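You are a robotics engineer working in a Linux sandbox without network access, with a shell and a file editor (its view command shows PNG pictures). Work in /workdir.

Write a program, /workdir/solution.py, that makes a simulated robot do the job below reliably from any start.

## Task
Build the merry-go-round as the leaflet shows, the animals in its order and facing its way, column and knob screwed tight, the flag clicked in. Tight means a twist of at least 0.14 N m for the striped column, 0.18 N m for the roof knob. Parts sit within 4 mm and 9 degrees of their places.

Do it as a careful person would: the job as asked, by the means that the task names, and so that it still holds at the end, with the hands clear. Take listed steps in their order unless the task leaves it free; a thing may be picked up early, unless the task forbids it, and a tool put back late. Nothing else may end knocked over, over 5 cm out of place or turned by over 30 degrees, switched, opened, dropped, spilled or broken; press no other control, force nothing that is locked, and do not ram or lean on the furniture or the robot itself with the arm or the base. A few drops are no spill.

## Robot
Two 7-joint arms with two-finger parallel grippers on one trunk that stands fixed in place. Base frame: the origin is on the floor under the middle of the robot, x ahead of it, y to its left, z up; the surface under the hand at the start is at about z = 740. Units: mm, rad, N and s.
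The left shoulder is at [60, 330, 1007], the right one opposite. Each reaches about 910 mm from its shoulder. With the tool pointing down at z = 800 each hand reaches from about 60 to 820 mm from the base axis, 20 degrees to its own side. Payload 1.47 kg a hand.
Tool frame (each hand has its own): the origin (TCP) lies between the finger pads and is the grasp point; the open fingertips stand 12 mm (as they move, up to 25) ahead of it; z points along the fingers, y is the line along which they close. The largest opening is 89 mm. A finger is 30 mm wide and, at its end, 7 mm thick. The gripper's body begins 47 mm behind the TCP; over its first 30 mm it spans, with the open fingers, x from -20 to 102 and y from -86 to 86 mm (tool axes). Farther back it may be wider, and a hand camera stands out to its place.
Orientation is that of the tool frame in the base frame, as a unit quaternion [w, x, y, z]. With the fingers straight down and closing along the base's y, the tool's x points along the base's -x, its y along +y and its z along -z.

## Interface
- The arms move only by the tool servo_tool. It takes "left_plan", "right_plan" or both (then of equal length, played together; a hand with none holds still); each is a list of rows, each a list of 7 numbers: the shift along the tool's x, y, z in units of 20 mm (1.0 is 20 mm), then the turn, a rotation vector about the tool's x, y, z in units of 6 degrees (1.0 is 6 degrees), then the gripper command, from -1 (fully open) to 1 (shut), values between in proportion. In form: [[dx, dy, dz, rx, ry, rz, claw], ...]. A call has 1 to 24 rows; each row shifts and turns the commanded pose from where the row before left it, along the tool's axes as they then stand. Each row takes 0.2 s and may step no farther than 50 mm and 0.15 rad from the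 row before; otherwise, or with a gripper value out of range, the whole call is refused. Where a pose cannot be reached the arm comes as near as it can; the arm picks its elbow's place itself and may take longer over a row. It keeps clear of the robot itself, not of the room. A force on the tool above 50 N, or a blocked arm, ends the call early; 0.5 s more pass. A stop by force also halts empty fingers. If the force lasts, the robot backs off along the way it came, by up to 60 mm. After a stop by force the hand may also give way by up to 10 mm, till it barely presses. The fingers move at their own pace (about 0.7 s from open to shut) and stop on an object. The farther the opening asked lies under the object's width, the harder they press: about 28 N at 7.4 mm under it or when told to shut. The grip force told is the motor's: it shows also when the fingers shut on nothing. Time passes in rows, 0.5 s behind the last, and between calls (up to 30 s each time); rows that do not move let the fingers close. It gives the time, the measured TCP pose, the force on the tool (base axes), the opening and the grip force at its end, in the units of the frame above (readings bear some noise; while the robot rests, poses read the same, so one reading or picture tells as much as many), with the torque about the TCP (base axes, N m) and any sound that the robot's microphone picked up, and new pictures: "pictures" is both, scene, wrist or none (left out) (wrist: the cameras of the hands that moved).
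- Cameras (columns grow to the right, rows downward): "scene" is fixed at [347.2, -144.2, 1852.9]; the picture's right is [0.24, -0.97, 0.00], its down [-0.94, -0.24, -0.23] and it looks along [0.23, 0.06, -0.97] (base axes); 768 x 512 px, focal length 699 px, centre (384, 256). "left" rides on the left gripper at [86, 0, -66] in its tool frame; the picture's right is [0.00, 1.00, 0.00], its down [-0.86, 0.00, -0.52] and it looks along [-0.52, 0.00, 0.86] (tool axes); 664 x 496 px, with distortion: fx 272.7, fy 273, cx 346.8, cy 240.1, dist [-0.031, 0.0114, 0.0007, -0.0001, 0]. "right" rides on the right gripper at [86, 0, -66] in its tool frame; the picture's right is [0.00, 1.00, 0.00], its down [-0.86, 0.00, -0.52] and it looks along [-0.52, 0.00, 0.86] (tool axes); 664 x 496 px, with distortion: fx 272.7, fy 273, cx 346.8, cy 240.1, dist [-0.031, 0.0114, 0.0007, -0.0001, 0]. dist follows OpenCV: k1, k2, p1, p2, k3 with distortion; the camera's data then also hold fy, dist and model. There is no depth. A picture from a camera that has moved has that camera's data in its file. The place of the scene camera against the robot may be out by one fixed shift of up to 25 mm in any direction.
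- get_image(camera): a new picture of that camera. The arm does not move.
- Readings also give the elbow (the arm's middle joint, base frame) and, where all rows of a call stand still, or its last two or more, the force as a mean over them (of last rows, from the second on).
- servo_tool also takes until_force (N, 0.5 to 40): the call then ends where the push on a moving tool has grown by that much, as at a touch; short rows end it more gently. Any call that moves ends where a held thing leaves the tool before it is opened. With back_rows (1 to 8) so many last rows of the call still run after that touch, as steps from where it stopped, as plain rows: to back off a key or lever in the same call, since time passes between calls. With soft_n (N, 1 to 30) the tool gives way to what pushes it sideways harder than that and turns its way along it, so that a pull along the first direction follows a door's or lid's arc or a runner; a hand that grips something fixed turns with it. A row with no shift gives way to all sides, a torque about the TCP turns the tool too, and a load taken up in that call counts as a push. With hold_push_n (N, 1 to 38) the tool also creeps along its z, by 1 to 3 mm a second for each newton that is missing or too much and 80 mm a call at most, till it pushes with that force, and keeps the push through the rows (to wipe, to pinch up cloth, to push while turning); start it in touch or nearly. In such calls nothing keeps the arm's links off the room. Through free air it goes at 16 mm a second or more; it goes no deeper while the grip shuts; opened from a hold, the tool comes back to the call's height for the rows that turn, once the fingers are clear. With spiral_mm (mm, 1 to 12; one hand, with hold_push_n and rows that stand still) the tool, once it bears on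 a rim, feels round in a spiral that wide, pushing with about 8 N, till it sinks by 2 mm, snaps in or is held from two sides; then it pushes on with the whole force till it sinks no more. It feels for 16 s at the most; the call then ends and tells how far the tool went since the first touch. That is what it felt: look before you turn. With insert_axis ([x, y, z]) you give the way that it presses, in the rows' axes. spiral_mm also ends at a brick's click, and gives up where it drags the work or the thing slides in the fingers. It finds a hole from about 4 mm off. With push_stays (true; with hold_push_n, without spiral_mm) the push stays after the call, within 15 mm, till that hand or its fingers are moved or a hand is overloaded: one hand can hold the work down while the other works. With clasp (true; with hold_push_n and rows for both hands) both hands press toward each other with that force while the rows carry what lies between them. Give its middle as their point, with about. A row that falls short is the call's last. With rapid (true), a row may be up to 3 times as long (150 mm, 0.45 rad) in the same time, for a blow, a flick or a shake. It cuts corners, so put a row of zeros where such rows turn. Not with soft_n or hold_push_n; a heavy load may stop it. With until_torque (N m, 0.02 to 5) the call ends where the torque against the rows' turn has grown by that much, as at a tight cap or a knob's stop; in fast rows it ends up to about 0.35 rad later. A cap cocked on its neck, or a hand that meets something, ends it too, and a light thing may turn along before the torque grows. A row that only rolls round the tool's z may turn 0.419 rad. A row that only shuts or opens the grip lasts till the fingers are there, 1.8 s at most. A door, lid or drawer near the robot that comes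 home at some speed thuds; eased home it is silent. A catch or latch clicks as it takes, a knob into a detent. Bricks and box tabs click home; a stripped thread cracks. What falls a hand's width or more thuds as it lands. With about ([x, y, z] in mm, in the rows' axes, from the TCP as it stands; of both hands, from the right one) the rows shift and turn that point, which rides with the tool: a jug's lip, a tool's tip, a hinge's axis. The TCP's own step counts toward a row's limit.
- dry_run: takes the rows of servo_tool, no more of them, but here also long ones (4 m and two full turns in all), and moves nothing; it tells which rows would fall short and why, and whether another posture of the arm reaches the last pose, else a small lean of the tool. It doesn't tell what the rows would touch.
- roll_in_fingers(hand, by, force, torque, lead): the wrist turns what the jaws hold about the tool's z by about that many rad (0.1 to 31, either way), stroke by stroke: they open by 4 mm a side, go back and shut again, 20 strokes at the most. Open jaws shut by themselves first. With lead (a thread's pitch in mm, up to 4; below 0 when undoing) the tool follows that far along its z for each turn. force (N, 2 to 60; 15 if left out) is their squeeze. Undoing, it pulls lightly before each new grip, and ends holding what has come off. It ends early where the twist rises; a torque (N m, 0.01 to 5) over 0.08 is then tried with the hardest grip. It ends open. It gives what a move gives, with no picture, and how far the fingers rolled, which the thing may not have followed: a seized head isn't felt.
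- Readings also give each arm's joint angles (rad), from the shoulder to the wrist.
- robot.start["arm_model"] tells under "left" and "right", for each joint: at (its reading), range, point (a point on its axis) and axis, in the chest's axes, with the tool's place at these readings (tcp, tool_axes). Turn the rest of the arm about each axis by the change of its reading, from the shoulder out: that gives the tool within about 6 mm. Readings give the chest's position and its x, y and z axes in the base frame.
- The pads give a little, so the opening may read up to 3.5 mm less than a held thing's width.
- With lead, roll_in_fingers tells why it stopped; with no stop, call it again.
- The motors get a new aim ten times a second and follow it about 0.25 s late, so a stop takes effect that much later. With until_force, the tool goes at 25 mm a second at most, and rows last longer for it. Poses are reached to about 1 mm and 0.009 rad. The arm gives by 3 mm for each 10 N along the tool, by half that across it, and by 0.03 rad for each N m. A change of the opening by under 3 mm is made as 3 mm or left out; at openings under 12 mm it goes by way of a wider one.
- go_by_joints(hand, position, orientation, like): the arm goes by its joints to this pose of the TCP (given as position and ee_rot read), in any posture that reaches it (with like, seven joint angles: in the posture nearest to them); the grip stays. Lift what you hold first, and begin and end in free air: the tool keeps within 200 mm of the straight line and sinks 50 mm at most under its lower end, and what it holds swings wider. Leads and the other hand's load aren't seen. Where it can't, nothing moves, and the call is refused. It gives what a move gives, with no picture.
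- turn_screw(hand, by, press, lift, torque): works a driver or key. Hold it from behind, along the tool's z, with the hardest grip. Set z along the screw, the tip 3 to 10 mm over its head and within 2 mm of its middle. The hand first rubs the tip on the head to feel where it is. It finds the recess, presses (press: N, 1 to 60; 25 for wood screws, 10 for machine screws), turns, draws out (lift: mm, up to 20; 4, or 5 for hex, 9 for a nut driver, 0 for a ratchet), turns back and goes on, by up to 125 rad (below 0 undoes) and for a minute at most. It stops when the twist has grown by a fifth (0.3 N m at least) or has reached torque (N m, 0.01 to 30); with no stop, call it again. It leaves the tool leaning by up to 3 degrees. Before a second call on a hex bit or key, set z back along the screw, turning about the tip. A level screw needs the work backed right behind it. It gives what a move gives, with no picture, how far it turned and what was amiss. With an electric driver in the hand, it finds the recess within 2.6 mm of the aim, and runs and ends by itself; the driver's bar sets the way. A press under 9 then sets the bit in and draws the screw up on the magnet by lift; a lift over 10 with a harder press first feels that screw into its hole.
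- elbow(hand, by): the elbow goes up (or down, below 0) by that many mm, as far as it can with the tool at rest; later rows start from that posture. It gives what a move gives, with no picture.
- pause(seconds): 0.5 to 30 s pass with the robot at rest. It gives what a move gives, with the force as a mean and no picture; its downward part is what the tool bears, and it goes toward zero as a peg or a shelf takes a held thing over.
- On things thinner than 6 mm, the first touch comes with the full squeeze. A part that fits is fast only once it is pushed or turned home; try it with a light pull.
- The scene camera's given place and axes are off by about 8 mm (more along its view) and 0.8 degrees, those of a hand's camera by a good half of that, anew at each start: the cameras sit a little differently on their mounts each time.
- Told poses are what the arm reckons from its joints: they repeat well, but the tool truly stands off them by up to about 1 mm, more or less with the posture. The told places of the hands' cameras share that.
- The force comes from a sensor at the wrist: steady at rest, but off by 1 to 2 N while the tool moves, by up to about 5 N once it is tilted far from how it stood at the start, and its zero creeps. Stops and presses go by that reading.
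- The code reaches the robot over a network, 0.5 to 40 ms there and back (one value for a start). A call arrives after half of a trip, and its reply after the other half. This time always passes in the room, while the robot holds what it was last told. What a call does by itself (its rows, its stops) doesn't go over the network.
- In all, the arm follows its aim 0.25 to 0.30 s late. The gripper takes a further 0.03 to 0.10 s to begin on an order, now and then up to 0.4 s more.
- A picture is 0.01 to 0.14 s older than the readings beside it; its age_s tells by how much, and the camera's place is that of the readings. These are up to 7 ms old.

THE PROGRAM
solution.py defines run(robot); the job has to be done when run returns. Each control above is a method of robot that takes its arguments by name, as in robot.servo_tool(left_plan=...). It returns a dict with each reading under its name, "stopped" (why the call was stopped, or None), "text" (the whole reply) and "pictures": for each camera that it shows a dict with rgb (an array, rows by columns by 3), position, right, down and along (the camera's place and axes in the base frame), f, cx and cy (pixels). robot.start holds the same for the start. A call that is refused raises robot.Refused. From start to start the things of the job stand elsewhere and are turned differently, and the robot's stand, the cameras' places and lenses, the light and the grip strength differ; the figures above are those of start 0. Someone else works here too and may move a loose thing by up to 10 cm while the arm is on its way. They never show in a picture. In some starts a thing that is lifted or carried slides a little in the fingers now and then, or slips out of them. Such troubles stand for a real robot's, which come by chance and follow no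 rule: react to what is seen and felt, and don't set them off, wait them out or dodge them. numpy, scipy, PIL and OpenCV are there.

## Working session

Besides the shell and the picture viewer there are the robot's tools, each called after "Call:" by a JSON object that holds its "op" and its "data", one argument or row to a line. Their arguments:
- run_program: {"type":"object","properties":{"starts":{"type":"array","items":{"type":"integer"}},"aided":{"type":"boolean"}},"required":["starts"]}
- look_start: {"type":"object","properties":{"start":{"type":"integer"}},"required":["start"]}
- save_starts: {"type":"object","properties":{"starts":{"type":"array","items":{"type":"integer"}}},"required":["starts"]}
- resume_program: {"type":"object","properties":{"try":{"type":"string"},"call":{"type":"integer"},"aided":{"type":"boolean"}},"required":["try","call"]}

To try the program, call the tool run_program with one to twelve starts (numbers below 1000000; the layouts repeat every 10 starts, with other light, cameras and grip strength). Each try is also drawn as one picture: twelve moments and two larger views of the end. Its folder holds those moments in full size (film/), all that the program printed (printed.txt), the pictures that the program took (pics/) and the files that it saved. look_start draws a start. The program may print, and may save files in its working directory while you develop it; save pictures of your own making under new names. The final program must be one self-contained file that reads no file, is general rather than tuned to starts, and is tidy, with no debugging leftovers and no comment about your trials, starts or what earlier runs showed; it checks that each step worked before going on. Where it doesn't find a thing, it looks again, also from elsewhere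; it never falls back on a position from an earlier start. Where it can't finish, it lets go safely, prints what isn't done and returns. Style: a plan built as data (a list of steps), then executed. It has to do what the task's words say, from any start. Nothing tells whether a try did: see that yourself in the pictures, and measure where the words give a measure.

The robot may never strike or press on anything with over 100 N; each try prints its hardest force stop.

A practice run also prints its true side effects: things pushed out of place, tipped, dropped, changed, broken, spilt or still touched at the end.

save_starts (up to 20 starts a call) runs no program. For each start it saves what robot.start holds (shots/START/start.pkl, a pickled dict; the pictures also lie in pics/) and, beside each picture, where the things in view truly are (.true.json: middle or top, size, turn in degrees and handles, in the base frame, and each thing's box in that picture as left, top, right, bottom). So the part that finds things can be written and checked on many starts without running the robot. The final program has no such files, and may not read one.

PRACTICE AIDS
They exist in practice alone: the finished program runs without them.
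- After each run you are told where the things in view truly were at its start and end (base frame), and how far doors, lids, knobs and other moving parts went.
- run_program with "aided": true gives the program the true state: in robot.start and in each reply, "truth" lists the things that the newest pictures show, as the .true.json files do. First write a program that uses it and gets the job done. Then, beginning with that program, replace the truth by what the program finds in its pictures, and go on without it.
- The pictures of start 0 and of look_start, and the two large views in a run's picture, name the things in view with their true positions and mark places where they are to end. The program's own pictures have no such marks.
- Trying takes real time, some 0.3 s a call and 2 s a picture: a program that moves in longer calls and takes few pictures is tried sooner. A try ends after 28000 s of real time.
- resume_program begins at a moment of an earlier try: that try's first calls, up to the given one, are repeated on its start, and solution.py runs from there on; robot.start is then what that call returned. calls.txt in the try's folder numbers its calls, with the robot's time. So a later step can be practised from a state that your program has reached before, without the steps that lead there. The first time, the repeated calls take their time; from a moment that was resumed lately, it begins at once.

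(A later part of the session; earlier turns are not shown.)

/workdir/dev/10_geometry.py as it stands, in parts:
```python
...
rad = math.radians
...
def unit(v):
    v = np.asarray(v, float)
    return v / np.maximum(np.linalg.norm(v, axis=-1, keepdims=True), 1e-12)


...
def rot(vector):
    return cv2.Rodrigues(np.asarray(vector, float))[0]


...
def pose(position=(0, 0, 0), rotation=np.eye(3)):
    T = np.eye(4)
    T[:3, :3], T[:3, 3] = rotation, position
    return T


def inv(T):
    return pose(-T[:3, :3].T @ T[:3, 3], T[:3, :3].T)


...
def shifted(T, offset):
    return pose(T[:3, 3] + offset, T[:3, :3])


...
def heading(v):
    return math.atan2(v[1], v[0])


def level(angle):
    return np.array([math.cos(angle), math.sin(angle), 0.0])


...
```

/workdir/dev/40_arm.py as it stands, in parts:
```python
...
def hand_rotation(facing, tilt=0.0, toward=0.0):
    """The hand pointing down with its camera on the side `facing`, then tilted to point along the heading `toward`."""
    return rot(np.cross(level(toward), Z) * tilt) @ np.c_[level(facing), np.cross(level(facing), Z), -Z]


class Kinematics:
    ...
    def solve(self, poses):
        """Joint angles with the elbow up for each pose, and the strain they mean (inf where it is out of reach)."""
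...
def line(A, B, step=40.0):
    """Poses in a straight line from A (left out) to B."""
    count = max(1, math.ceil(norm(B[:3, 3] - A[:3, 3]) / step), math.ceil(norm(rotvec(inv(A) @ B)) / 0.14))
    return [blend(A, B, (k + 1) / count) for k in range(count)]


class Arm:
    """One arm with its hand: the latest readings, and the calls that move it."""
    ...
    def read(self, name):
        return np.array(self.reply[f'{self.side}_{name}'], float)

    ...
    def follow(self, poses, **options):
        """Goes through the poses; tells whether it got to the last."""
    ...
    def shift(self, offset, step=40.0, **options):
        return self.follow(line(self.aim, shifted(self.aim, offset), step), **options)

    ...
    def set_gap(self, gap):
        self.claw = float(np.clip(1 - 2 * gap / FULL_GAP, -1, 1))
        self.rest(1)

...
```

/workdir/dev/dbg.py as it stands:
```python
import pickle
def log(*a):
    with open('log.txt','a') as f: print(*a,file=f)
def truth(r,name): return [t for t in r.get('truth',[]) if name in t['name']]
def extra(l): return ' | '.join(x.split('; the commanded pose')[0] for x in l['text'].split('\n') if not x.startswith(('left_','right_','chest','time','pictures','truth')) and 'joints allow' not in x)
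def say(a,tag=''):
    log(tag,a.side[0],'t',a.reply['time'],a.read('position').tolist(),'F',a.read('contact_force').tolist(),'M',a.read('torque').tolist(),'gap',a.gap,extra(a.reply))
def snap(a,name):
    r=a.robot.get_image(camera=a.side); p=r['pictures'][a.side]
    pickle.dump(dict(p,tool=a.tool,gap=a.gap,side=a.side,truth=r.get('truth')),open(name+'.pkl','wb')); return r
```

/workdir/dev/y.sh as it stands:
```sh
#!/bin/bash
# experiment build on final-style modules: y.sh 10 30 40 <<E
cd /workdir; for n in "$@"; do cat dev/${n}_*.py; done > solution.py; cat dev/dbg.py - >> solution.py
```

```bash
cd /workdir && cat tmp/v.py tmp/fit0.py tmp/cal5.py tmp/m.py; cat dev/lib1.py; python3 - <<'E'
import json
d=json.load(open('shots/2/pics/'+[f for f in __import__('os').listdir('shots/2/pics') if f.endswith('scene.true.json')][0]))
print(json.dumps(d)[:3500])
E
nproc; free -g
```

```text
import pickle,numpy as np,cv2
from scipy.spatial.transform import Rotation as Rot
class View:
    def __init__(s,p,m=None):
        if isinstance(p,str): p=pickle.load(open(p,'rb'))
        s.p=p; s.rgb=p['rgb']; R=np.array([p['right'],p['down'],p['along']],float).T
        s.R0=Rot.from_matrix(R).as_matrix(); s.c0=np.array(p['position'],float); s.mount(np.zeros(6) if m is None else m)
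        s.K=np.array([[p['f'],0,p['cx']],[0,p.get('fy',p['f']),p['cy']],[0,0,1]]); s.dist=np.array(p.get('dist',np.zeros(5)),float)
    def mount(s,m): s.c=s.c0+s.R0@m[:3]; s.R=s.R0@Rot.from_rotvec(m[3:]).as_matrix()
    def project(s,P):
        q=(np.asarray(P,float)-s.c)@s.R; x=q[...,0]/q[...,2];y=q[...,1]/q[...,2]; k1,k2,p1,p2,_=s.dist; r=x*x+y*y; g=1+k1*r+k2*r*r
        return np.stack([s.K[0,0]*(x*g+2*p1*x*y+p2*(r+2*x*x))+s.K[0,2],s.K[1,1]*(y*g+p1*(r+2*y*y)+2*p2*x*y)+s.K[1,2]],-1)
    def ortho(s,o,ex,ey,xr,yr,res=0.2,grid=10,gamma=0.7):
        xs=np.arange(xr[0],xr[1],res);ys=np.arange(yr[1],yr[0],-res)
        P=np.array(o)+xs[None,:,None]*np.array(ex)+ys[:,None,None]*np.array(ey)
        uv=s.project(P).astype(np.float32)
        im=cv2.remap(s.rgb[...,::-1].copy(),uv[...,0],uv[...,1],cv2.INTER_CUBIC); im=(255*(im/255.)**gamma).astype(np.uint8)
        ov=im.copy()
        if grid:
            for x in range(int(np.ceil(xr[0]/grid))*grid,int(xr[1]),grid):
                u=int(round((x-xr[0])/res)); cv2.line(ov,(u,0),(u,len(ys)),(255,255,0),1); cv2.putText(im,str(x),(u+2,12),0,0.4,(0,0,255));cv2.putText(ov,str(x),(u+2,12),0,0.4,(0,0,255))
            for y in range(int(np.ceil(yr[0]/grid))*grid,int(yr[1]),grid):
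                u=int(round((yr[1]-y)/res)); cv2.line(ov,(0,u),(len(xs),u),(255,255,0),1); cv2.putText(im,str(y),(2,u-2),0,0.4,(0,0,255));cv2.putText(ov,str(y),(2,u-2),0,0.4,(0,0,255))
        return cv2.addWeighted(im,0.7,ov,0.3,0)
def tile(ims,cols,out='/workdir/tmp/a.png'):
    H=max(i.shape[0] for i in ims);W=max(i.shape[1] for i in ims)
    ims=[cv2.copyMakeBorder(i,0,H-i.shape[0],0,W-i.shape[1],0) for i in ims]
    while len(ims)%cols: ims.append(np.zeros_like(ims[0]))
    cv2.imwrite(out,np.vstack([np.hstack(ims[i:i+cols]) for i in range(0,len(ims),cols)]))
# dev: plain gradient fitter with shape parameters
import sys,glob,time; sys.path.insert(0,'/workdir/tmp')
for f in ('10_geometry','20_mesh','25_models'): exec(open(f'/workdir/dev/{f}.py').read())
from v import View,tile,pickle
GAMMA=1.0
def hidden(tri,nrm,q,tol=1.0):
    front=(tri[:,0]*nrm).sum(1)<0; a,b,c=tri[front].transpose(1,0,2)
    e=[q@np.cross(*k).T for k in ((a,b),(b,c),(c,a))]; s=e[0]+e[1]+e[2]; vol=(a*np.cross(b,c)).sum(1)
    inside=(e[0]*e[1]>0)&(e[1]*e[2]>0); t=vol/np.where(s==0,1e-9,s)
    return ((inside&(t>0)&(t<1-tol/np.linalg.norm(q,axis=1)[:,None]))*-np.sign(vol)).sum(1)>0
def samples(v,sh,T):
    C=inv(pose(v.c,v.R))@T; eye=inv(C)[:3,3]; d=unit(eye-sh.points)
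    f1=(d*sh.normals1).sum(1);f2=(d*sh.normals2).sum(1)
    use=((f1*f2<0)&((np.maximum(f1,f2)>0.12)|~sh.sharp))|(sh.sharp&(np.minimum(f1,f2)>0.25))|(sh.rim&(f1>0.2))
    use&=~(sh.rim&(f1<0.2))
    i=np.flatnonzero(use); q=apply(C,sh.points[i]); uv=v.project(apply(T,sh.points[i]))
    ok=(q[:,2]>20)&(uv[:,0]>8)&(uv[:,0]<655)&(uv[:,1]>8)&(uv[:,1]<300); i=i[ok];q=q[ok]
    return i[~hidden(apply(C,sh.triangles),sh.normals@C[:3,:3].T,q)]
def measure(v,P,Tn,r):
    uv=v.project(P); t=unit(v.project(P+0.1*Tn)-uv); n=np.c_[t[:,1],-t[:,0]]
    s=np.arange(-r-1,r+1.01,0.5); img=(v.rgb.astype(np.float32)/255)**GAMMA*255
    pts=uv[:,None,None]+s[None,:,None,None]*n[:,None,None]+np.array([-1,0,1])[None,None,:,None]*t[:,None,None]
    pts=pts.astype(np.float32).reshape(len(P),-1,2)
    c=cv2.remap(img,pts[...,0],pts[...,1],cv2.INTER_CUBIC).reshape(len(P),len(s),3,3).mean(2)
    g=np.linalg.norm(c[:,4:]-c[:,:-4],axis=2); ss=s[2:-2]; k=g.argmax(1)
    ok=(k>0)&(k<len(ss)-1)&(g.max(1)>8); k=k.clip(1,len(ss)-2); j=np.arange(len(k)); a,b,c=g[j,k-1],g[j,k],g[j,k+1]
    return ok,n,(n*uv).sum(1)+ss[k]+0.25*(a-c)/np.minimum(a-2*b+c,-1e-6),np.minimum(b/30,1)
from scipy.optimize import least_squares
def fitshape(make,p0,psig,obs,rs=(4,3,2,2,1.5),jit=0.5):
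    """obs: list of (view,T,sigma6)"""
    p=np.array(p0,float); xs=np.zeros((len(obs),6))
    def TT(T,x): return pose(T[:3,3]+x[:3],rot(x[3:])@T[:3,:3])
    for r in rs:
        sh=make(p); D=np.stack([(make(p+1e-5*np.eye(len(p))[k]).points-sh.points)/1e-5 if psig[k]>1e-3 else 0*sh.points for k in range(len(p))],-1); M=[]
        for (v,T,sg),x in zip(obs,xs):
            T=TT(T,x); i=samples(v,sh,T)
            if len(i)==0: M.append((i,np.zeros((0,2)),np.zeros(0),np.zeros(0))); continue
            ok,n,d,w=measure(v,apply(T,sh.points[i]),sh.tangents[i]@T[:3,:3].T,r); M.append((i[ok],n[ok],d[ok],w[ok]))
        def res(y):
            o=[];dp=y[:len(p)]-p
            for (v,T,sg),x,(i,n,d,w) in zip(obs,y[len(p):].reshape(-1,6),M):
                o+=[w*((v.project(apply(TT(T,x),sh.points[i]+D[i]@dp))*n).sum(1)-d),x/sg]
            return np.concatenate(o+[(y[:len(p)]-p0)/np.array(psig)*0.5])
        y=least_squares(res,np.r_[p,xs.ravel()],loss='soft_l1',f_scale=r/6,x_scale=np.r_[psig,np.concatenate([o[2] for o in obs])]).x; p=y[:len(p)]+1.7e-4; xs=y[len(p):].reshape(-1,6)
    print(make.__name__,p.round(2).tolist(),'mad',np.median(abs(res(y))).round(2),'shift',xs[:,:3].mean(0).round(2))
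    return make(p),[(v,TT(T,x)) for (v,T,sg),x in zip(obs,xs)]
def overlay(v,sh,T,size=380):
    uv=v.project(apply(T,sh.points[samples(v,sh,T)])); lo,hi=uv.min(0),uv.max(0); c=(lo+hi)/2; k=size/((hi-lo).max()+16)
    A=np.array([[k,0,size/2-k*c[0]],[0,k,size/2-k*c[1]]]); im=cv2.warpAffine(v.rgb[...,::-1].copy(),A,(size,size),flags=cv2.INTER_CUBIC)
    for u in (uv*k+A[:,2]).round().astype(int): cv2.circle(im,tuple(u.tolist()),1,(255,255,0),-1)
    return im
# rough calibration + dims for start 5 from circles (dev)
import sys,glob; sys.path.insert(0,'/workdir/tmp')
from v import *
from scipy.optimize import least_squares
from scipy.ndimage import map_coordinates
def measure(v,P,Tn,r):
    uv=v.project(P); t=v.project(P+0.1*Tn)-uv; t/=np.linalg.norm(t,axis=1)[:,None]; n=np.c_[t[:,1],-t[:,0]]
    s=np.arange(-r-1,r+1.01,0.25); img=v.rgb.astype(np.float32)
    pts=uv[:,None,None]+s[None,:,None,None]*n[:,None,None]+np.array([-1,0,1])[None,None,:,None]*t[:,None,None]
    pts=pts.astype(np.float32).reshape(len(P),-1,2)
    c=cv2.remap(img,pts[...,0],pts[...,1],cv2.INTER_CUBIC).reshape(len(P),len(s),3,3).mean(2)
    g=np.linalg.norm(c[:,8:]-c[:,:-8],axis=2); ss=s[4:-4]; k=g.argmax(1)
    ok=(k>0)&(k<len(ss)-1)&(g.max(1)>20)&(uv[:,0]>8)&(uv[:,0]<655)&(uv[:,1]>8)&(uv[:,1]<295)
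    return ok,n,(n*uv).sum(1)+ss[k]
def run(files,curves,x0,sig,names):
    V=[View(f) for f in files]; x=np.r_[np.zeros(6),x0]; s=np.r_[5,5,5,.01,.01,.01,sig]; xp=x.copy()
    for r in (10,8,6,4,3,2,2):
        obs=[]
        for v in V:
            v.mount(x[:6]); P,Tn,N=curves(x[6:]); ok,n,d=measure(v,P,Tn,r); ok&=((v.c-P)*N).sum(1)>0.15*np.linalg.norm(v.c-P,axis=1); obs.append((ok,n,d))
        def res(x):
            P=curves(x[6:])[0]; o=[]
            for v,(ok,n,d) in zip(V,obs):
                v.mount(x[:6]); o.append(((v.project(P[ok])*n[ok]).sum(1)-d[ok]))
            return np.concatenate(o+[(x-xp)/s*0.5])
        x=least_squares(res,x,loss='cauchy',f_scale=r/5,x_scale=s).x
    e=res(x); print(len(e),'mad',np.median(abs(e)).round(3),x[:3].round(2),np.degrees(x[3:6]).round(2)); print(dict(zip(names,x[6:].round(2).tolist())))
    return x,V
def circ(x,y,r,z,n=90,nr=0,nz=1):
    a=np.arange(n)*2*np.pi/n; c=np.c_[np.cos(a),np.sin(a),0*a]
    return c*r+[x,y,740+z],np.c_[-c[:,1],c[:,0],0*a],c*nr+[0,0,nz]
def cat(*L): return [np.vstack(k) for k in zip(*L)]
def sq(x,y,yaw,h,z):
    o=[]
    for k in range(4):
        e=np.array([np.cos(yaw+k*np.pi/2),np.sin(yaw+k*np.pi/2),0]);t=np.array([-e[1],e[0],0])
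        P=np.array([x,y,740+z])+h*e+np.linspace(-3,3,4)[:,None]*t; o.append((P,P*0+t,P*0+[0,0,1]))
    return cat(*o)
def plat(p):
    x,y,yaw,R,zt,rh,hr,H,hh,zh=p; yaw=np.radians(yaw)
    return cat(circ(x,y,R,zt),circ(x,y,hr,zh,40),circ(x,y,rh,zh,30),*[sq(x+H*np.cos(yaw+k*np.pi/2),y+H*np.sin(yaw+k*np.pi/2),yaw,hh,zt) for k in range(4)])
def roof(p):
    x,y,R,zr,hr,zh,rh,cx,cy,cr,cz,ch,bx,by,br,bz=p
    return cat(circ(x,y,R,zr,120),circ(x,y,hr,zh,40),circ(x,y,rh,zh,20),circ(cx,cy,cr,cz,30),circ(cx,cy,ch,cz,12),circ(bx,by,br,bz,30))
if __name__=='__main__':
    d='/workdir/runs/006_start5/'
    xl,V=run(sorted(glob.glob(d+'cal_left*.pkl'))+[d+'top_rabbit.pkl',d+'side_rabbit.pkl'],plat,[570,187,-3,91,15,9,20,65,5.5,33],[1,1,2,1,3,1,2,4,1,1],'x y yaw R zt rh hr H hh zh'.split())
    xr,V2=run(sorted(glob.glob(d+'cal_right*.pkl')),roof,[599,-286,96,11,18,46,4.5,429,-85,21,8,4.5,354,-335,24,8],[1,1,1,3,1,1,1,1,1,1,1,1,1,1,1,1],'x y R zr hr zh rh cx cy cr cz ch bx by br bz'.split())
    np.save(d+'m.npy',[xl[:6],xr[:6]])
    ims=[]
    for v,f,x in [(V[0],plat,xl),(V[4],plat,xl),(V2[0],roof,xr),(V2[4],roof,xr)]:
        im=cv2.resize(v.rgb[:330,150:550,::-1],None,fx=2,fy=2,interpolation=cv2.INTER_CUBIC)
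        for u in v.project(f(x[6:])[0]):
            if abs(u).max()<2000: cv2.circle(im,tuple(((u-[150,0]+.5)*2-.5).round().astype(int).tolist()),1,(255,255,0),-1)
        ims.append(im)
    tile(ims,2)
#!/usr/bin/env python3
"""montage: m.py out cols scale [flip] files... ; file may be path:x0,y0,x1,y1"""
import sys,cv2,numpy as np
out,cols,sc=sys.argv[1],int(sys.argv[2]),float(sys.argv[3])
ims=[]
for a in sys.argv[4:]:
    f,*c=a.split(':'); im=cv2.imread(f)
    if im is None: print('missing',f); continue
    if c and c[0]:
        x0,y0,x1,y1=map(int,c[0].split(',')); im=im[y0:y1,x0:x1]
    if len(c)>1 and 'f' in c[1]: im=im[::-1,::-1]
    im=cv2.resize(np.ascontiguousarray(im),None,fx=sc,fy=sc,interpolation=cv2.INTER_CUBIC if sc>=1 else cv2.INTER_AREA)
    if len(c)>1 and 'g' in c[1]: im=(255*(im/255.)**0.6).astype(np.uint8)
    cv2.putText(im,f.split('/')[-1][:-4],(4,14),0,0.5,(255,255,0),1)
    ims.append(im)
H=max(i.shape[0] for i in ims);W=max(i.shape[1] for i in ims)
ims=[cv2.copyMakeBorder(i,0,H-i.shape[0],0,W-i.shape[1],0) for i in ims]
while len(ims)%cols: ims.append(np.zeros_like(ims[0]))
cv2.imwrite(out,np.vstack([np.hstack(ims[i:i+cols]) for i in range(0,len(ims),cols)]))
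import pickle
def log(*a):
    with open('log.txt','a') as f: print(*a,file=f)
DOWN=np.diag([-1.,1,-1])
def down(psi,tilt=0,az=0):
    return rot(level(rad(az+90))*rad(-tilt))@rot(Z*rad(psi+180))@DOWN
def claw(gap): return float(np.clip(1-gap/44.45,-1,1))
def frame(z,y): z=unit(z); y=unit(y); return np.c_[np.cross(y,z),y,z]
class H:
    def __init__(s,robot,name):
        s.r=robot; s.n=name; s.last=robot.start; s.c=1 if s.last[name+'_grasp_force']>10 else claw(s.gap); s.sh=np.array([60,330 if name=='left' else -330,1007.]); s.cmd=s.T
    @property
    def T(s):
        w,x,y,z=s.last[s.n+'_ee_rot']; return pose(s.last[s.n+'_position'],Rotation.from_quat([x,y,z,w]).as_matrix())
    @property
    def gap(s): return s.last[s.n+'_finger_gap']
    def say(s,tag,T=None):
        l=s.last;n=s.n
        extra=[x.split('; the commanded pose')[0] for x in l['text'].split('\n') if not x.startswith(('left_','right_','chest','time')) and 'joints allow' not in x and not x.startswith(('pictures','truth'))]
        log(tag,n[0],'t',l['time'],l[n+'_position'],'' if T is None else ('err',(s.T[:3,3]-T[:3,3]).round(1).tolist(),(1000*rotvec(s.T@inv(T))).round().astype(int).tolist()),'F',l[n+'_contact_force'],'M',l[n+'_torque'],'gap',s.gap,l[n+'_grasp_force'],*extra)
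    def rows(s,T,step=45,rstep=0.14):
        A=s.cmd; n=max(1,math.ceil(norm(T[:3,3]-A[:3,3])/step),math.ceil(norm(rotvec(inv(A)@T))/rstep)); o=[]
        for i in range(n):
            D=inv(blend(A,T,i/n))@blend(A,T,(i+1)/n); o.append([*map(float,D[:3,3]/20),*map(float,rotvec(D)/rad(6)),s.c])
        return o
    def servo(s,rows,tag='',T=None,**k):
        for i in range(0,len(rows),24):
            s.last=s.r.servo_tool(**{s.n+'_plan':rows[i:i+24]},**k)
            if s.last['stopped']: break
        odd=s.last['stopped'] or 'reach' in s.last['text']
        if T is not None: s.cmd=T
        if odd or k or norm(s.cmd[:3,3]-s.T[:3,3])>3: s.cmd=s.T
        if tag or odd: s.say(tag,T)
    def call(s,f,tag='',**k):
        s.last=getattr(s.r,f)(hand=s.n,**k); s.cmd=s.T; s.c=1 if s.last[s.n+'_grasp_force']>10 else claw(s.gap); s.say(tag)
    def joints(s,T,tag='',**k):
        x,y,z,w=Rotation.from_matrix(T[:3,:3]).as_quat(); s.call('go_by_joints',tag,position=T[:3,3].tolist(),orientation=[w,x,y,z],**k)
    def move(s,T,tag='',step=45,**k): s.servo(s.rows(T,step),tag,T,**k)
    def by(s,d,tag='',**k): s.move(shifted(s.cmd,d),tag,**k)
    def grip(s,gap,tag=''): s.c=claw(gap); s.servo([[0]*6+[s.c]],tag)
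    def still(s,n,tag='',**k): s.servo([[0]*6+[s.c]]*n,tag,**k)
    def travel(s,T,z=1010):
        A=s.cmd; A2=shifted(A,Z*max(0,z-A[2,3])); B=shifted(T,Z*max(0,z-T[2,3])); s.move(A2)
        rel=lambda T:(lambda az:az+wrap(heading(T[:3,0]+0.01*T[:3,2])-az))(heading(T[:3,3]-s.sh))
        a,b=rel(A2),rel(B)
        if abs(a-b)>2.5 and abs(A2[2,2])>.9 and abs(B[2,2])>.9: s.move(pose((A2[:3,3]+B[:3,3])/2,down(math.degrees(a+b)/2)))
        s.move(B); s.move(T)
    def az(s,p): return math.degrees(heading(np.array(p)-s.sh))
    def psi(s,p,psi,per=180): az=s.az(p); return az+wrap(psi-az,per)
    def pic(s,name,cam=None):
        cam=cam or s.n; r=s.r.get_image(camera=cam); p=r['pictures'][cam]
        pickle.dump(dict(p,tool=s.T,gap=s.gap),open(name+'.pkl','wb')); cv2.imwrite(name+'.png',p['rgb'][...,::-1]); return r
def truth(r,name): return [t for t in r['truth'] if name in t['name']]
{"time_s": 0.0, "things": [{"name": "merry-go-round base", "centre": [590.0, -30.0, 783.0], "size": [200.0, 200.0, 87.0], "yaw": -90.0, "tilt": 0, "foot_top_z": [740.0, 826.0], "box": [319, 214, 411, 304]}, {"name": "bearing ring", "centre": [397.0, -479.0, 744.0], "size": [48.0, 48.0, 8.0], "yaw": -77.0, "tilt": 0, "foot_top_z": [740.0, 748.0], "box": [574, 306, 597, 329]}, {"name": "round platform", "centre": [441.0, 199.0, 756.0], "size": [182.0, 182.0, 33.0], "yaw": 76.0, "tilt": 0, "foot_top_z": [740.0, 773.0], "box": [223, 307, 310, 385]}, {"name": "square pole", "centre": [737.0, 344.0, 805.0], "size": [18.0, 18.0, 114.0], "yaw": -86.0, "tilt": 0, "foot_top_z": [748.0, 862.0], "box": [172, 196, 190, 219]}, {"name": "wooden pony", "centre": [339.0, 419.0, 773.0], "size": [74.0, 20.0, 66.0], "yaw": 170.0, "tilt": 0, "foot_top_z": [740.0, 806.0], "box": [155, 384, 170, 403]}, {"name": "square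 pole", "centre": [741.0, 290.0, 805.0], "size": [18.0, 18.0, 114.0], "yaw": -86.0, "tilt": 0, "foot_top_z": [748.0, 862.0], "box": [198, 191, 215, 214]}, {"name": "wooden elephant", "centre": [455.0, 372.0, 770.0], "size": [65.0, 20.0, 61.0], "yaw": -151.0, "tilt": 0, "foot_top_z": [740.0, 801.0], "box": [169, 336, 193, 357]}, {"name": "square pole", "centre": [745.0, 235.0, 805.0], "size": [18.0, 18.0, 114.0], "yaw": -86.0, "tilt": 0, "foot_top_z": [748.0, 862.0], "box": [225, 186, 240, 209]}, {"name": "wooden rabbit", "centre": [624.0, 416.0, 774.0], "size": [67.0, 20.0, 67.0], "yaw": -179.0, "tilt": 0, "foot_top_z": [740.0, 807.0], "box": [145, 252, 163, 283]}, {"name": "square pole", "centre": [748.0, 180.0, 805.0], "size": [18.0, 18.0, 114.0], "yaw": -86.0, "tilt": 0, "foot_top_z": [748.0, 862.0], "box": [251, 181, 264, 204]}, {"name": "wooden lion", "centre": [642.0, 118.0, 768.0], "size": [72.0, 20.0, 57.0], "yaw": -161.0, "tilt": 0, "foot_top_z": [740.0, 797.0], "box": [282, 223, 305, 257]}, {"name": "striped roof", "centre": [455.0, -274.0, 763.0], "size": [192.0, 192.0, 46.0], "yaw": -113.0, "tilt": 0, "foot_top_z": [740.0, 786.0], "box": [441, 270, 531, 349]}, {"name": "crown ring", "centre": [496.0, -504.0, 744.0], "size": [42.0, 42.0, 8.0], "yaw": -100.0, "tilt": 0, "foot_top_z": [740.0, 748.0]}, {"name": "striped column", "centre": [720.0, -510.0, 756.0], "size": [32.0, 32.0, 153.0], "yaw": 16.0, "tilt": 90, "foot_top_z": [740.0, 772.0], "box": [551, 147, 591, 208]}, {"name": "roof knob", "centre": [758.0, -280.0, 753.0], "size": [30.0, 30.0, 26.0], "yaw": 30.0, "tilt": 0, "foot_top_z": [740.0, 766.0], "box": [458, 166, 472, 182]}, {"name": "peg flag", "centre": [610.0, -253.0, 745.0], "size": [42.0, 16.0, 61.0], "yaw": -82.0, "tilt": 92, "foot_top_z": [733.0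, 757.0], "box": [452, 226, 474, 252]}]}
2
               total        used        free      shared  buff/cache   available
Mem:               3           0           3           0           0           3
Swap:              0           0           0
```

View /workdir/start0/pics/000_scene.png

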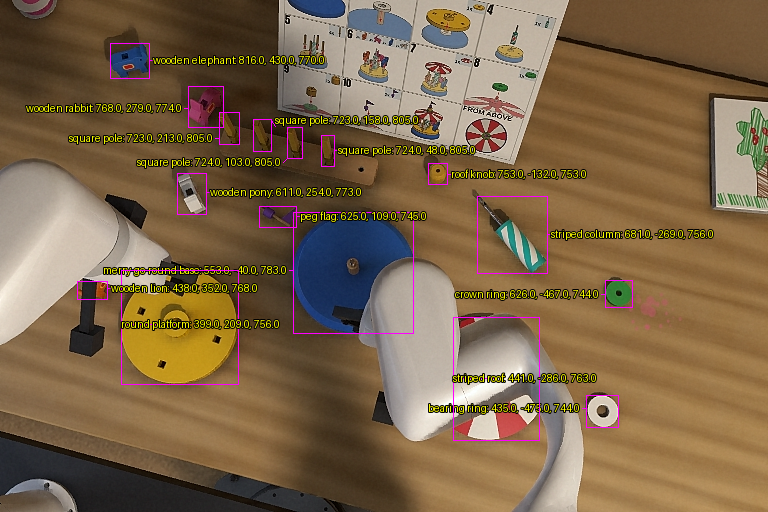

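```bash
cd /workdir && tail -20 runs/022_start2/log.txt | cut -c1-260; ls runs/022_start2 runs/019_start2; tail -5 runs/019_start2/calls.txt | cut -c1-200; sed -n '/^def run/,$p' runs/022_start2/solution.py 2>/dev/null | head -60
```

```text
down r t 659.5 [611.9, -241.1, 766.9] ('err', [0.7, -1.4, 0.4], [-2, -2, -2]) F [-0.7, -0.4, 0.2] M [0.04, -0.13, 0.01] gap 31.6 0.0
grip r t 660.8 [611.6, -241.0, 766.7]  F [-0.8, -0.2, 0.3] M [0.01, -0.14, 0.01] gap 15.7 27.6
    ('flag', [609.0, -254.0, 805.0], -83.0, 92, [793.0, 817.0])
[0.87726224 0.48001142 0.        ] [ 6.05837711e-17 -1.10722064e-16  1.00000000e+00]
j r t 669.4 [499.9, -200.4, 1079.3]  F [0.3, -2.4, 2.6] M [-0.22, 0.32, 0.34] gap 15.7 28.2
[-0.698, -0.88, 0.853, 2.824, 2.597, 1.009, -2.128]
over r t 671.8 [574.6, -48.4, 1033.4] ('err', [0.2, 0.6, 15.9], [0, 0, 2]) F [0.3, -3.2, 2.4] M [-0.2, 0.29, 0.44] gap 15.7 28.2 right hand out of reach, approached as far as the arm can: row 1 (row 1: joint 5 at its end (1 is at the shoulder); short by 15.0 m
    ('flag', [587.0, -28.0, 1036.0], 110.0, 2, [1005.0, 1067.0])
touch r t 672.7 [575.1, -49.1, 1030.4] ('err', [0.5, -0.7, 17.0], [0, 0, 0]) F [0.3, -2.8, 2.6] M [-0.22, 0.32, 0.4] gap 15.7 28.1 right hand out of reach, approached as far as the arm can: row 1 (row 1: joint 5 at its end (1 is at the shoulder); short by 17.0
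    ('flag', [588.0, -28.0, 1033.0], 110.0, 2, [1002.0, 1064.0])
push r t 673.7 [574.0, -47.4, 1021.9] ('err', [-1.1, 1.7, 6.5], [-8, 18, 0]) F [0.3, -3.1, 2.3] M [-0.18, 0.29, 0.44] gap 15.7 28.0 right hand out of reach, approached as far as the arm can: row 1 (row 1: joint 5 at its end (1 is at the shoulder); short by 7.0
    ('flag', [587.0, -27.0, 1025.0], 110.0, 4, [994.0, 1056.0])
push r t 674.6 [574.0, -47.4, 1014.9] ('err', [0.0, 0.0, 8.0], [-6, 7, -1]) F [0.3, -2.8, 2.3] M [-0.17, 0.28, 0.4] gap 15.7 28.3 right hand out of reach, approached as far as the arm can: row 1 (row 1: joint 5 at its end (1 is at the shoulder); short by 8.0 m
    ('flag', [587.0, -27.0, 1017.0], 110.0, 4, [986.0, 1048.0])
push r t 675.5 [573.2, -46.2, 1012.8] ('err', [-0.8, 1.2, 12.9], [-1, 3, 0]) F [0.8, -2.6, 9.3] M [-0.1, 0.13, 0.34] gap 15.7 28.0 right hand out of reach, approached as far as the arm can: row 1 (row 1: joint 5 at its end (1 is at the shoulder); short by 8.0 
    ('flag', [586.0, -25.0, 1015.0], 110.0, 4, [984.0, 1046.0])
push r t 676.5 [572.7, -46.0, 1012.4] ('err', [-0.5, 0.2, 14.6], [9, -9, -13]) F [1.9, -4.1, 20.9] M [-0.01, -0.09, 0.39] gap 15.7 28.2 right hand out of reach, approached as far as the arm can: row 1 (row 1: joint 5 at its end (1 is at the shoulder); short by
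    ('flag', [585.0, -25.0, 1015.0], 109.0, 3, [984.0, 1046.0])
pull r t 677.3 [572.9, -46.0, 1012.5] ('err', [0.2, 0.0, -2.9], [-5, 8, 0]) F [2.2, -4.0, 16.9] M [-0.04, -0.01, 0.41] gap 15.7 27.9
    ('flag', [585.0, -25.0, 1015.0], 109.0, 3, [984.0, 1046.0])
runs/019_start2:
calls.txt
f0.pkl
f0.png
f1.pkl
f1.png
film
film.png
k1.pkl
k1.png
k2.pkl
k2.png
k3.pkl
k3.png
log.txt
pics
printed.txt
solution.py

runs/022_start2:
calls.txt
f1.pkl
f1.png
f2.pkl
f2.png
f3.pkl
f3.png
f4.pkl
f4.png
f5.pkl
f5.png
f6.pkl
f6.png
f7.pkl
f7.png
film
film.png
log.txt
pics
printed.txt
solution.py
236 647.3 s get_image
237 648.1 s servo_tool
238 651.3 s servo_tool
239 652.4 s servo_tool
240 652.4 s get_image
def run(robot):
    L,R=H(robot,'left'),H(robot,'right')
    def tr(r,*n): log('   ',*[(k,t['centre'],t['yaw'],t['tilt'],t['foot_top_z']) for k in n for t in truth(r,k)])
    a=level(rad(-172)); p=level(rad(-82)); foot=np.array([610,-253,748.5])-a*30.5-p*13
    F=pose(foot,np.c_[p,np.cross(a,p),a])
    G=pose(foot+a*27.5+Z*(766.5-748.5),frame(-Z,np.cross(a,Z)))
    R.grip(32); R.by(Z*150); R.move(pose([450,-350,1000],down(8)))
    R.joints(pose([450,-350,1000],G[:3,:3]),'j'); log(R.last['right_joint angles'])
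    import time
    for rows in ([[0,0,1,0,0,0,0]],[[0,0,1,0,0,0,0],[-20,0,0,0,0,0,0],[20,0,0,0,0,0,0]],[[0,0,0,0,0,40,0]],[[0,0,0,0,0,-40,0]]):
        t=time.time(); r=robot.dry_run(right_plan=rows); log(time.time()-t,{k:v for k,v in r.items() if not k.startswith(('left','right','chest'))})
    R.move(pose([560,-330,880],G[:3,:3])); R.move(shifted(G,Z*60)); R.move(G,'down',step=10); R.pic('f1'); R.grip(0,'grip'); R.by(Z*60); tr(R.pic('f2'),'flag')
    hold=inv(G)@F; az=rad(R.az([590,-40,0]))
    S=pose([590.2,-40.4,985+5],rot(Z*(az+math.pi/2)))
    P=S@inv(hold); log(P[:3,2],P[:3,0]); R.move(pose([480,-330,1080],G[:3,:3])); R.joints(pose([500,-200,1080],P[:3,:3]),'j'); log(R.last['right_joint angles'])
    R.move(shifted(P,Z*30)); R.move(P,'over'); tr(R.pic('f3'),'flag'); L.pic('f4')
    R.by(-Z*20,'touch',until_force=3); tr(L.pic('f5'),'flag')
    for f in (8,15,25,36):
        R.by(-Z*15,'push',until_force=f); tr(L.pic('f6'),'flag')
        if 'click' in R.last['text']: log(R.last['text'],list(R.last)); break
    R.by(Z*3,'pull',until_force=3); tr(L.pic('f7'),'flag')
```

```bash
cd /workdir && sed -n '/^def run/,$p' solution.py; cat runs/023_start2/log.txt | cut -c1-200 | tail -8; grep -n "" runs/019_start2/calls.txt | sed -n '232,240p' | cut -c1-220
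```

```text
def run(robot):
    rng=np.random.default_rng(0)
    for side,s in (('right',-1),('left',1)):
        a=Arm(robot,side); K=a.joints
        home=pose([300,s*520,1100],hand_rotation(s*0.6)); goals=[home]
        while len(goals)<22:
            p=np.array([rng.uniform(380,780),s*rng.uniform(30,550),rng.uniform(1000,1100)]); az=heading(p-K.shoulder)
            kind=len(goals)%3
            T=pose(p,hand_rotation(az+rng.uniform(-2.6,2.6),rng.uniform(0,.7),az+rng.uniform(-2,2)) if kind else hand_rotation(az+(d:=rng.uniform(-.8,.8)),rng.uniform(1.2,1.6),az+d))
            if K.solve([T])[1][0]<1.5: goals.append(T)
        for T in goals+[home]:
            q,st=K.solve([a.aim,T]); path=K.sweep(a.aim,T,*q); ok=a.can_follow(path); t0=a.reply['time']; got=ok and a.follow(path)
            log(side[0],ok,got,len(path),round(a.reply['time']-t0,1),'nom',q[1].round(1).tolist(),'is',a.read('joint angles').round(1).tolist(),'elb',a.read('elbow')[2],(a.tool[:3,3]-T[:3,3]).round(1).tolist(),extra(a.reply)[:90])
l True True 38 8.9 nom [-0.3, 0.3, -0.0, 2.4, -0.7, -1.1, 0.3] is [-0.5, 0.3, 0.3, 2.4, -0.7, -1.0, 0.2] elb 1274.9 [-1.0, -0.5, 0.3] 
l True True 22 5.1 nom [-0.0, -0.1, -0.0, 2.2, 0.5, 0.4, -0.1] is [-0.2, -0.1, 0.1, 2.2, 0.5, 0.4, -0.1] elb 1302.9 [0.8, -0.0, -0.3] 
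l True True 38 8.9 nom [0.4, -0.2, 0.0, 2.1, -0.5, 0.7, 2.5] is [-0.2, -0.2, 0.6, 2.1, -0.3, 0.6, 2.3] elb 1303.0 [-0.5, 0.2, 0.1] 
l True True 36 8.9 nom [0.3, 0.4, 0.0, 2.4, -0.2, -1.2, 0.1] is [0.9, 0.5, -0.7, 2.4, -0.2, -1.3, 0.4] elb 1236.0 [-0.8, -0.6, -0.2] 
l True True 36 8.6 nom [0.5, 0.2, -0.1, 1.7, -0.7, 1.2, 0.4] is [0.1, 0.2, 0.4, 1.7, -0.8, 1.2, 0.4] elb 1285.9 [-0.6, 0.2, -0.1] 
l True True 29 7.0 nom [0.2, 0.5, 0.0, 1.4, -0.0, 1.0, -1.5] is [-0.2, 0.5, 0.7, 1.4, -0.4, 1.1, -1.3] elb 1237.1 [0.2, 0.2, -0.1] 
l True True 33 7.8 nom [-0.4, 0.4, -0.1, 2.4, -0.7, -1.2, 0.2] is [-0.2, 0.4, -0.2, 2.4, -0.7, -1.3, 0.3] elb 1257.2 [0.5, 0.4, 0.4] 
l True True 41 9.4 nom [-0.7, -0.6, 0.0, 2.2, 0.0, 1.5, -0.1] is [-0.6, -0.6, -0.0, 2.2, -0.0, 1.5, -0.0] elb 1280.9 [-0.1, -0.4, 0.6] 
232:232 643.1 s get_image
233:233 643.9 s servo_tool
234:234 645.7 s servo_tool
235:235 647.3 s servo_tool
236:236 647.3 s get_image
237:237 648.1 s servo_tool
238:238 651.3 s servo_tool
239:239 652.4 s servo_tool
240:240 652.4 s get_image
```

```bash
cd /workdir && dev/y.sh 10 30 40 <<'E'
def frame(z,y): z=unit(z); y=unit(y); return np.c_[np.cross(y,z),y,z]
def run(robot):
    R=Arm(robot,'right'); L=Arm(robot,'left'); K=R.joints
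    def tr(r,*n): log('   ',*[(k,t['centre'],t['yaw'],t['tilt'],t['foot_top_z']) for k in n for t in truth(r,k)])
    def sweep(T):
        q,st=K.solve([R.aim,T]); R.follow(K.sweep(R.aim,T,*q)); say(R,'sweep'); log(R.read('joint angles'))
    a=level(rad(-172)); p=level(rad(-82)); foot=np.array([610,-253,748.5])-a*30.5-p*13
    F=pose(foot,np.c_[p,np.cross(a,p),a])
    G=pose(foot+a*27.5+Z*(766.5-748.5),frame(-Z,np.cross(a,Z)))
    R.set_gap(32); R.shift(Z*150); sweep(pose([450,-350,1000],hand_rotation(0.1))); sweep(pose([500,-330,1000],G[:3,:3]))
    R.follow([pose([560,-330,880],G[:3,:3]),shifted(G,Z*60)]); R.follow(line(R.aim,G,10)); snap(R,'f1'); R.set_gap(0); say(R,'grip'); R.shift(Z*60); tr(snap(R,'f2'),'flag')
    hold=inv(G)@F; az=heading(np.array([590,-40,0])-K.shoulder)
    S=pose([590.2,-40.4,985+5],rot(Z*(az+math.pi/2)))
    P=S@inv(hold); R.follow([pose([480,-330,1080],G[:3,:3])]); sweep(pose([500,-200,1080],P[:3,:3]))
    R.follow([shifted(P,Z*30)]); R.follow([P]); say(R,'over'); tr(snap(R,'f3'),'flag','knob'); snap(L,'f4')
    R.shift(-Z*20,until_force=3); say(R,'touch'); tr(snap(R,'f5'),'flag')
    for f in (8,15,25,36):
        R.shift(-Z*15,until_force=f); say(R,'push'); tr(snap(R,'f6'),'flag')
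        if 'click' in R.reply['text']: log({k:v for k,v in R.reply.items() if not k.startswith(('left','right','chest','pictures','truth','text'))}); break
    R.shift(Z*10,until_force=3); say(R,'pull'); tr(snap(R,'f7'),'flag')
E
```

```text
(no output)
```

Call:
{"op": "resume_program", "data": {
  "try": "019_start2",
  "call": 236,
  "aided": true
}}

```text
start 2: the program ran to its end; ended at 691 s after 30 calls; force stops 0; side effects: merry flag is still touched; picture: runs/024_start2/film.png
truly, at the start (base frame, mm): merry-go-round base middle [590.0, -30.0, 783.0], turned -90.0 degrees; bearing ring middle [397.0, -479.0, 744.0], turned -77.0 degrees; round platform middle [441.0, 199.0, 756.0], turned 76.0 degrees; square pole middle [737.0, 344.0, 805.0], turned -86.0 degrees; wooden pony middle [339.0, 419.0, 773.0], turned 170.0 degrees; square pole middle [741.0, 290.0, 805.0], turned -86.0 degrees; wooden elephant middle [455.0, 372.0, 770.0], turned -151.0 degrees; square pole middle [745.0, 235.0, 805.0], turned -86.0 degrees; wooden rabbit middle [624.0, 416.0, 774.0], turned -179.0 degrees; square pole middle [748.0, 180.0, 805.0], turned -86.0 degrees; wooden lion middle [642.0, 118.0, 768.0], turned -161.0 degrees; striped roof middle [455.0, -274.0, 763.0], turned -113.0 degrees; crown ring middle [496.0, -504.0, 744.0], turned -100.0 degrees; striped column middle [720.0, -510.0, 756.0], turned 16.0 degrees; roof knob middle [758.0, -280.0, 753.0], turned 30.0 degrees; peg flag middle [610.0, -253.0, 745.0], turned -82.0 degrees
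truly, at the end (base frame, mm): merry-go-round base middle [590.0, -40.0, 783.0], turned -95.0 degrees; round platform middle [591.0, -41.0, 796.0], turned 41.0 degrees; square pole middle [737.0, 344.0, 805.0], turned -86.0 degrees; wooden pony middle [339.0, 419.0, 773.0], turned 170.0 degrees; square pole middle [741.0, 290.0, 805.0], turned -86.0 degrees; wooden elephant middle [455.0, 372.0, 770.0], turned -151.0 degrees; square pole middle [745.0, 235.0, 805.0], turned -86.0 degrees; wooden rabbit middle [548.0, 9.0, 843.0], turned -138.0 degrees; square pole middle [547.0, 9.0, 840.0], turned -48.0 degrees; wooden lion middle [642.0, 118.0, 768.0], turned -161.0 degrees; striped roof middle [590.0, -41.0, 928.0], turned -83.0 degrees; crown ring middle [590.0, -41.0, 955.0], turned -70.0 degrees; roof knob middle [590.0, -40.0, 972.0], turned 58.0 degrees; peg flag middle [568.0, -23.0, 1040.0], turned 110.0 degrees; pole holder middle [745.0, 235.0, 751.0], turned -86.0 degrees; merry-go-round leaflet middle [920.0, 15.0, 873.0], turned -96.0 degrees
```

```bash
cd /workdir && cut -c1-260 runs/024_start2/log.txt; python3 - <<'E'
import pickle,cv2
for n in ('f3','f7'):
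    p=pickle.load(open(f'runs/024_start2/{n}.pkl','rb')); cv2.imwrite(f'tmp/{n}.png',p['rgb'][...,::-1])
E
tmp/m.py tmp/a.png 2 1 tmp/f3.png tmp/f7.png
```

```text
sweep r t 652.5 [449.5, -349.9, 999.9] F [-0.6, -0.5, -0.1] M [0.05, -0.1, 0.0] gap 31.6 
[ 0.    -0.291 -0.044  2.244 -0.017  1.182 -0.14 ]
sweep r t 663.0 [500.7, -330.4, 999.6] F [-0.3, -0.4, -0.5] M [0.06, -0.06, 0.01] gap 31.6 
[-0.255 -0.117  0.241  2.07   0.033  1.189  2.972]
grip r t 669.6 [611.9, -239.2, 766.5] F [-0.2, -0.4, 0.5] M [0.04, -0.05, 0.01] gap 15.7 
    ('flag', [609.0, -252.0, 805.0], -81.0, 92, [793.0, 818.0])
sweep r t 681.7 [203.8, 48.8, 1161.3] F [0.2, -2.5, 1.0] M [-0.08, 0.08, 0.29] gap 15.7 right hand out of reach, approached as far as the arm can: row 10 (row 10: joint 1, 2 at its end (1 is at the shoulder); short by 18.0 mm and 0.052 rad)
[ 3.061  2.049 -2.168  2.733  1.766  0.925  0.347]
over r t 685.6 [555.1, -44.4, 1026.4] F [0.3, -2.8, 1.9] M [-0.16, 0.23, 0.39] gap 15.7 right hand out of reach, approached as far as the arm can: row 5 (row 5: the arm would meet the robot's body; short by 21.0 mm and 0.035 rad)
    ('flag', [568.0, -23.0, 1030.0], 110.0, 4, [998.0, 1061.0]) ('knob', [590.0, -40.0, 972.0], 58.0, 0, [959.0, 985.0])
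touch r t 686.5 [555.1, -44.1, 1026.1] F [0.2, -2.8, 2.1] M [-0.18, 0.26, 0.38] gap 15.7 right hand out of reach, approached as far as the arm can: row 1 (row 1: the arm would meet the robot's body; short by 20.0 mm and 0.0 rad)
    ('flag', [568.0, -23.0, 1029.0], 110.0, 4, [998.0, 1061.0])
push r t 687.3 [555.1, -44.1, 1026.1] F [0.3, -2.7, 2.1] M [-0.18, 0.26, 0.39] gap 15.7 right hand out of reach, approached as far as the arm can: row 1 (row 1: the arm would meet the robot's body; short by 15.0 mm and 0.0 rad)
    ('flag', [568.0, -23.0, 1029.0], 110.0, 4, [998.0, 1061.0])
push r t 688.1 [555.1, -44.1, 1026.1] F [0.4, -2.7, 2.0] M [-0.17, 0.24, 0.38] gap 15.7 right hand out of reach, approached as far as the arm can: row 1 (row 1: the arm would meet the robot's body; short by 15.0 mm and 0.0 rad)
    ('flag', [568.0, -23.0, 1029.0], 110.0, 4, [998.0, 1061.0])
push r t 688.9 [555.1, -44.1, 1026.1] F [0.1, -2.9, 2.0] M [-0.17, 0.25, 0.39] gap 15.7 right hand out of reach, approached as far as the arm can: row 1 (row 1: the arm would meet the robot's body; short by 15.0 mm and 0.0 rad)
    ('flag', [568.0, -23.0, 1029.0], 110.0, 4, [998.0, 1061.0])
push r t 689.8 [555.1, -44.1, 1026.1] F [0.3, -2.8, 2.1] M [-0.17, 0.26, 0.39] gap 15.7 right hand out of reach, approached as far as the arm can: row 1 (row 1: the arm would meet the robot's body; short by 15.0 mm and 0.0 rad)
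    ('flag', [568.0, -23.0, 1029.0], 110.0, 4, [998.0, 1061.0])
pull r t 690.8 [555.4, -44.4, 1036.5] F [0.1, -2.8, 2.1] M [-0.17, 0.25, 0.37] gap 15.7 
    ('flag', [568.0, -23.0, 1040.0], 110.0, 4, [1008.0, 1071.0])
```

View /workdir/tmp/a.png

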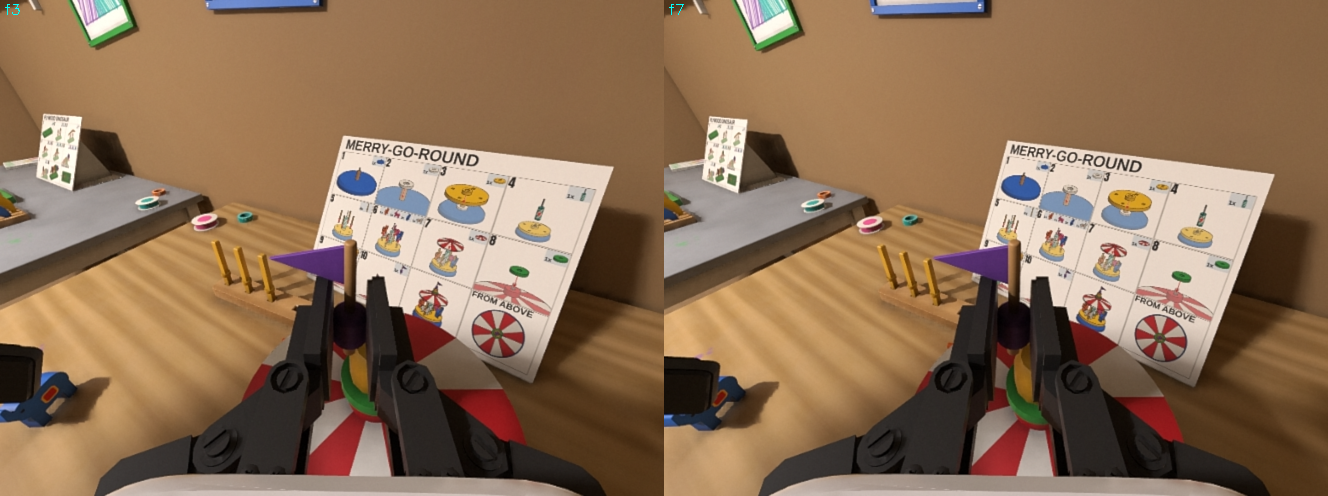

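```bash
cd /workdir && sed -i "s/q,st=K.solve(\[R.aim,T\]); R.follow(K.sweep(R.aim,T,\*q))/q,st=K.solve([T]); log(st); R.follow(K.sweep(R.aim,T,R.read('joint angles'),q[0]))/; s/sweep(pose(\[500,-330,1000\],G\[:3,:3\]))/sweep(pose([500,-330,1000],hand_rotation(-2.5)));R.follow([pose([500,-330,1000],G[:3,:3])])/" solution.py && grep -n "def sweep(T)" -A2 solution.py
```

```text
266:    def sweep(T):
267-        q,st=K.solve([T]); log(st); R.follow(K.sweep(R.aim,T,R.read('joint angles'),q[0])); say(R,'sweep'); log(R.read('joint angles'))
268-    a=level(rad(-172)); p=level(rad(-82)); foot=np.array([610,-253,748.5])-a*30.5-p*13
```

Call:
{"op": "resume_program", "data": {
  "try": "019_start2",
  "call": 236,
  "aided": true
}}

```text
start 2: the program ran to its end; ended at 697 s after 31 calls; force stops 1, the hardest at 50 N; side effects: merry flag is still touched; picture: runs/025_start2/film.png
truly, at the start (base frame, mm): merry-go-round base middle [590.0, -30.0, 783.0], turned -90.0 degrees; bearing ring middle [397.0, -479.0, 744.0], turned -77.0 degrees; round platform middle [441.0, 199.0, 756.0], turned 76.0 degrees; square pole middle [737.0, 344.0, 805.0], turned -86.0 degrees; wooden pony middle [339.0, 419.0, 773.0], turned 170.0 degrees; square pole middle [741.0, 290.0, 805.0], turned -86.0 degrees; wooden elephant middle [455.0, 372.0, 770.0], turned -151.0 degrees; square pole middle [745.0, 235.0, 805.0], turned -86.0 degrees; wooden rabbit middle [624.0, 416.0, 774.0], turned -179.0 degrees; square pole middle [748.0, 180.0, 805.0], turned -86.0 degrees; wooden lion middle [642.0, 118.0, 768.0], turned -161.0 degrees; striped roof middle [455.0, -274.0, 763.0], turned -113.0 degrees; crown ring middle [496.0, -504.0, 744.0], turned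 -100.0 degrees; striped column middle [720.0, -510.0, 756.0], turned 16.0 degrees; roof knob middle [758.0, -280.0, 753.0], turned 30.0 degrees; peg flag middle [610.0, -253.0, 745.0], turned -82.0 degrees
truly, at the end (base frame, mm): merry-go-round base middle [590.0, -40.0, 783.0], turned -95.0 degrees; round platform middle [591.0, -41.0, 796.0], turned 41.0 degrees; square pole middle [737.0, 344.0, 805.0], turned -86.0 degrees; wooden pony middle [339.0, 419.0, 773.0], turned 170.0 degrees; square pole middle [741.0, 290.0, 805.0], turned -86.0 degrees; wooden elephant middle [455.0, 372.0, 770.0], turned -151.0 degrees; square pole middle [745.0, 235.0, 805.0], turned -86.0 degrees; wooden rabbit middle [548.0, 9.0, 843.0], turned -138.0 degrees; square pole middle [547.0, 9.0, 840.0], turned -48.0 degrees; wooden lion middle [642.0, 118.0, 768.0], turned -161.0 degrees; striped roof middle [590.0, -41.0, 928.0], turned -83.0 degrees; crown ring middle [590.0, -41.0, 955.0], turned -70.0 degrees; roof knob middle [590.0, -40.0, 972.0], turned 58.0 degrees; peg flag middle [586.0, -28.0, 1005.0], turned 110.0 degrees; merry-go-round leaflet middle [920.0, 15.0, 873.0], turned -96.0 degrees; pole holder middle [745.0, 235.0, 751.0], turned -86.0 degrees
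```

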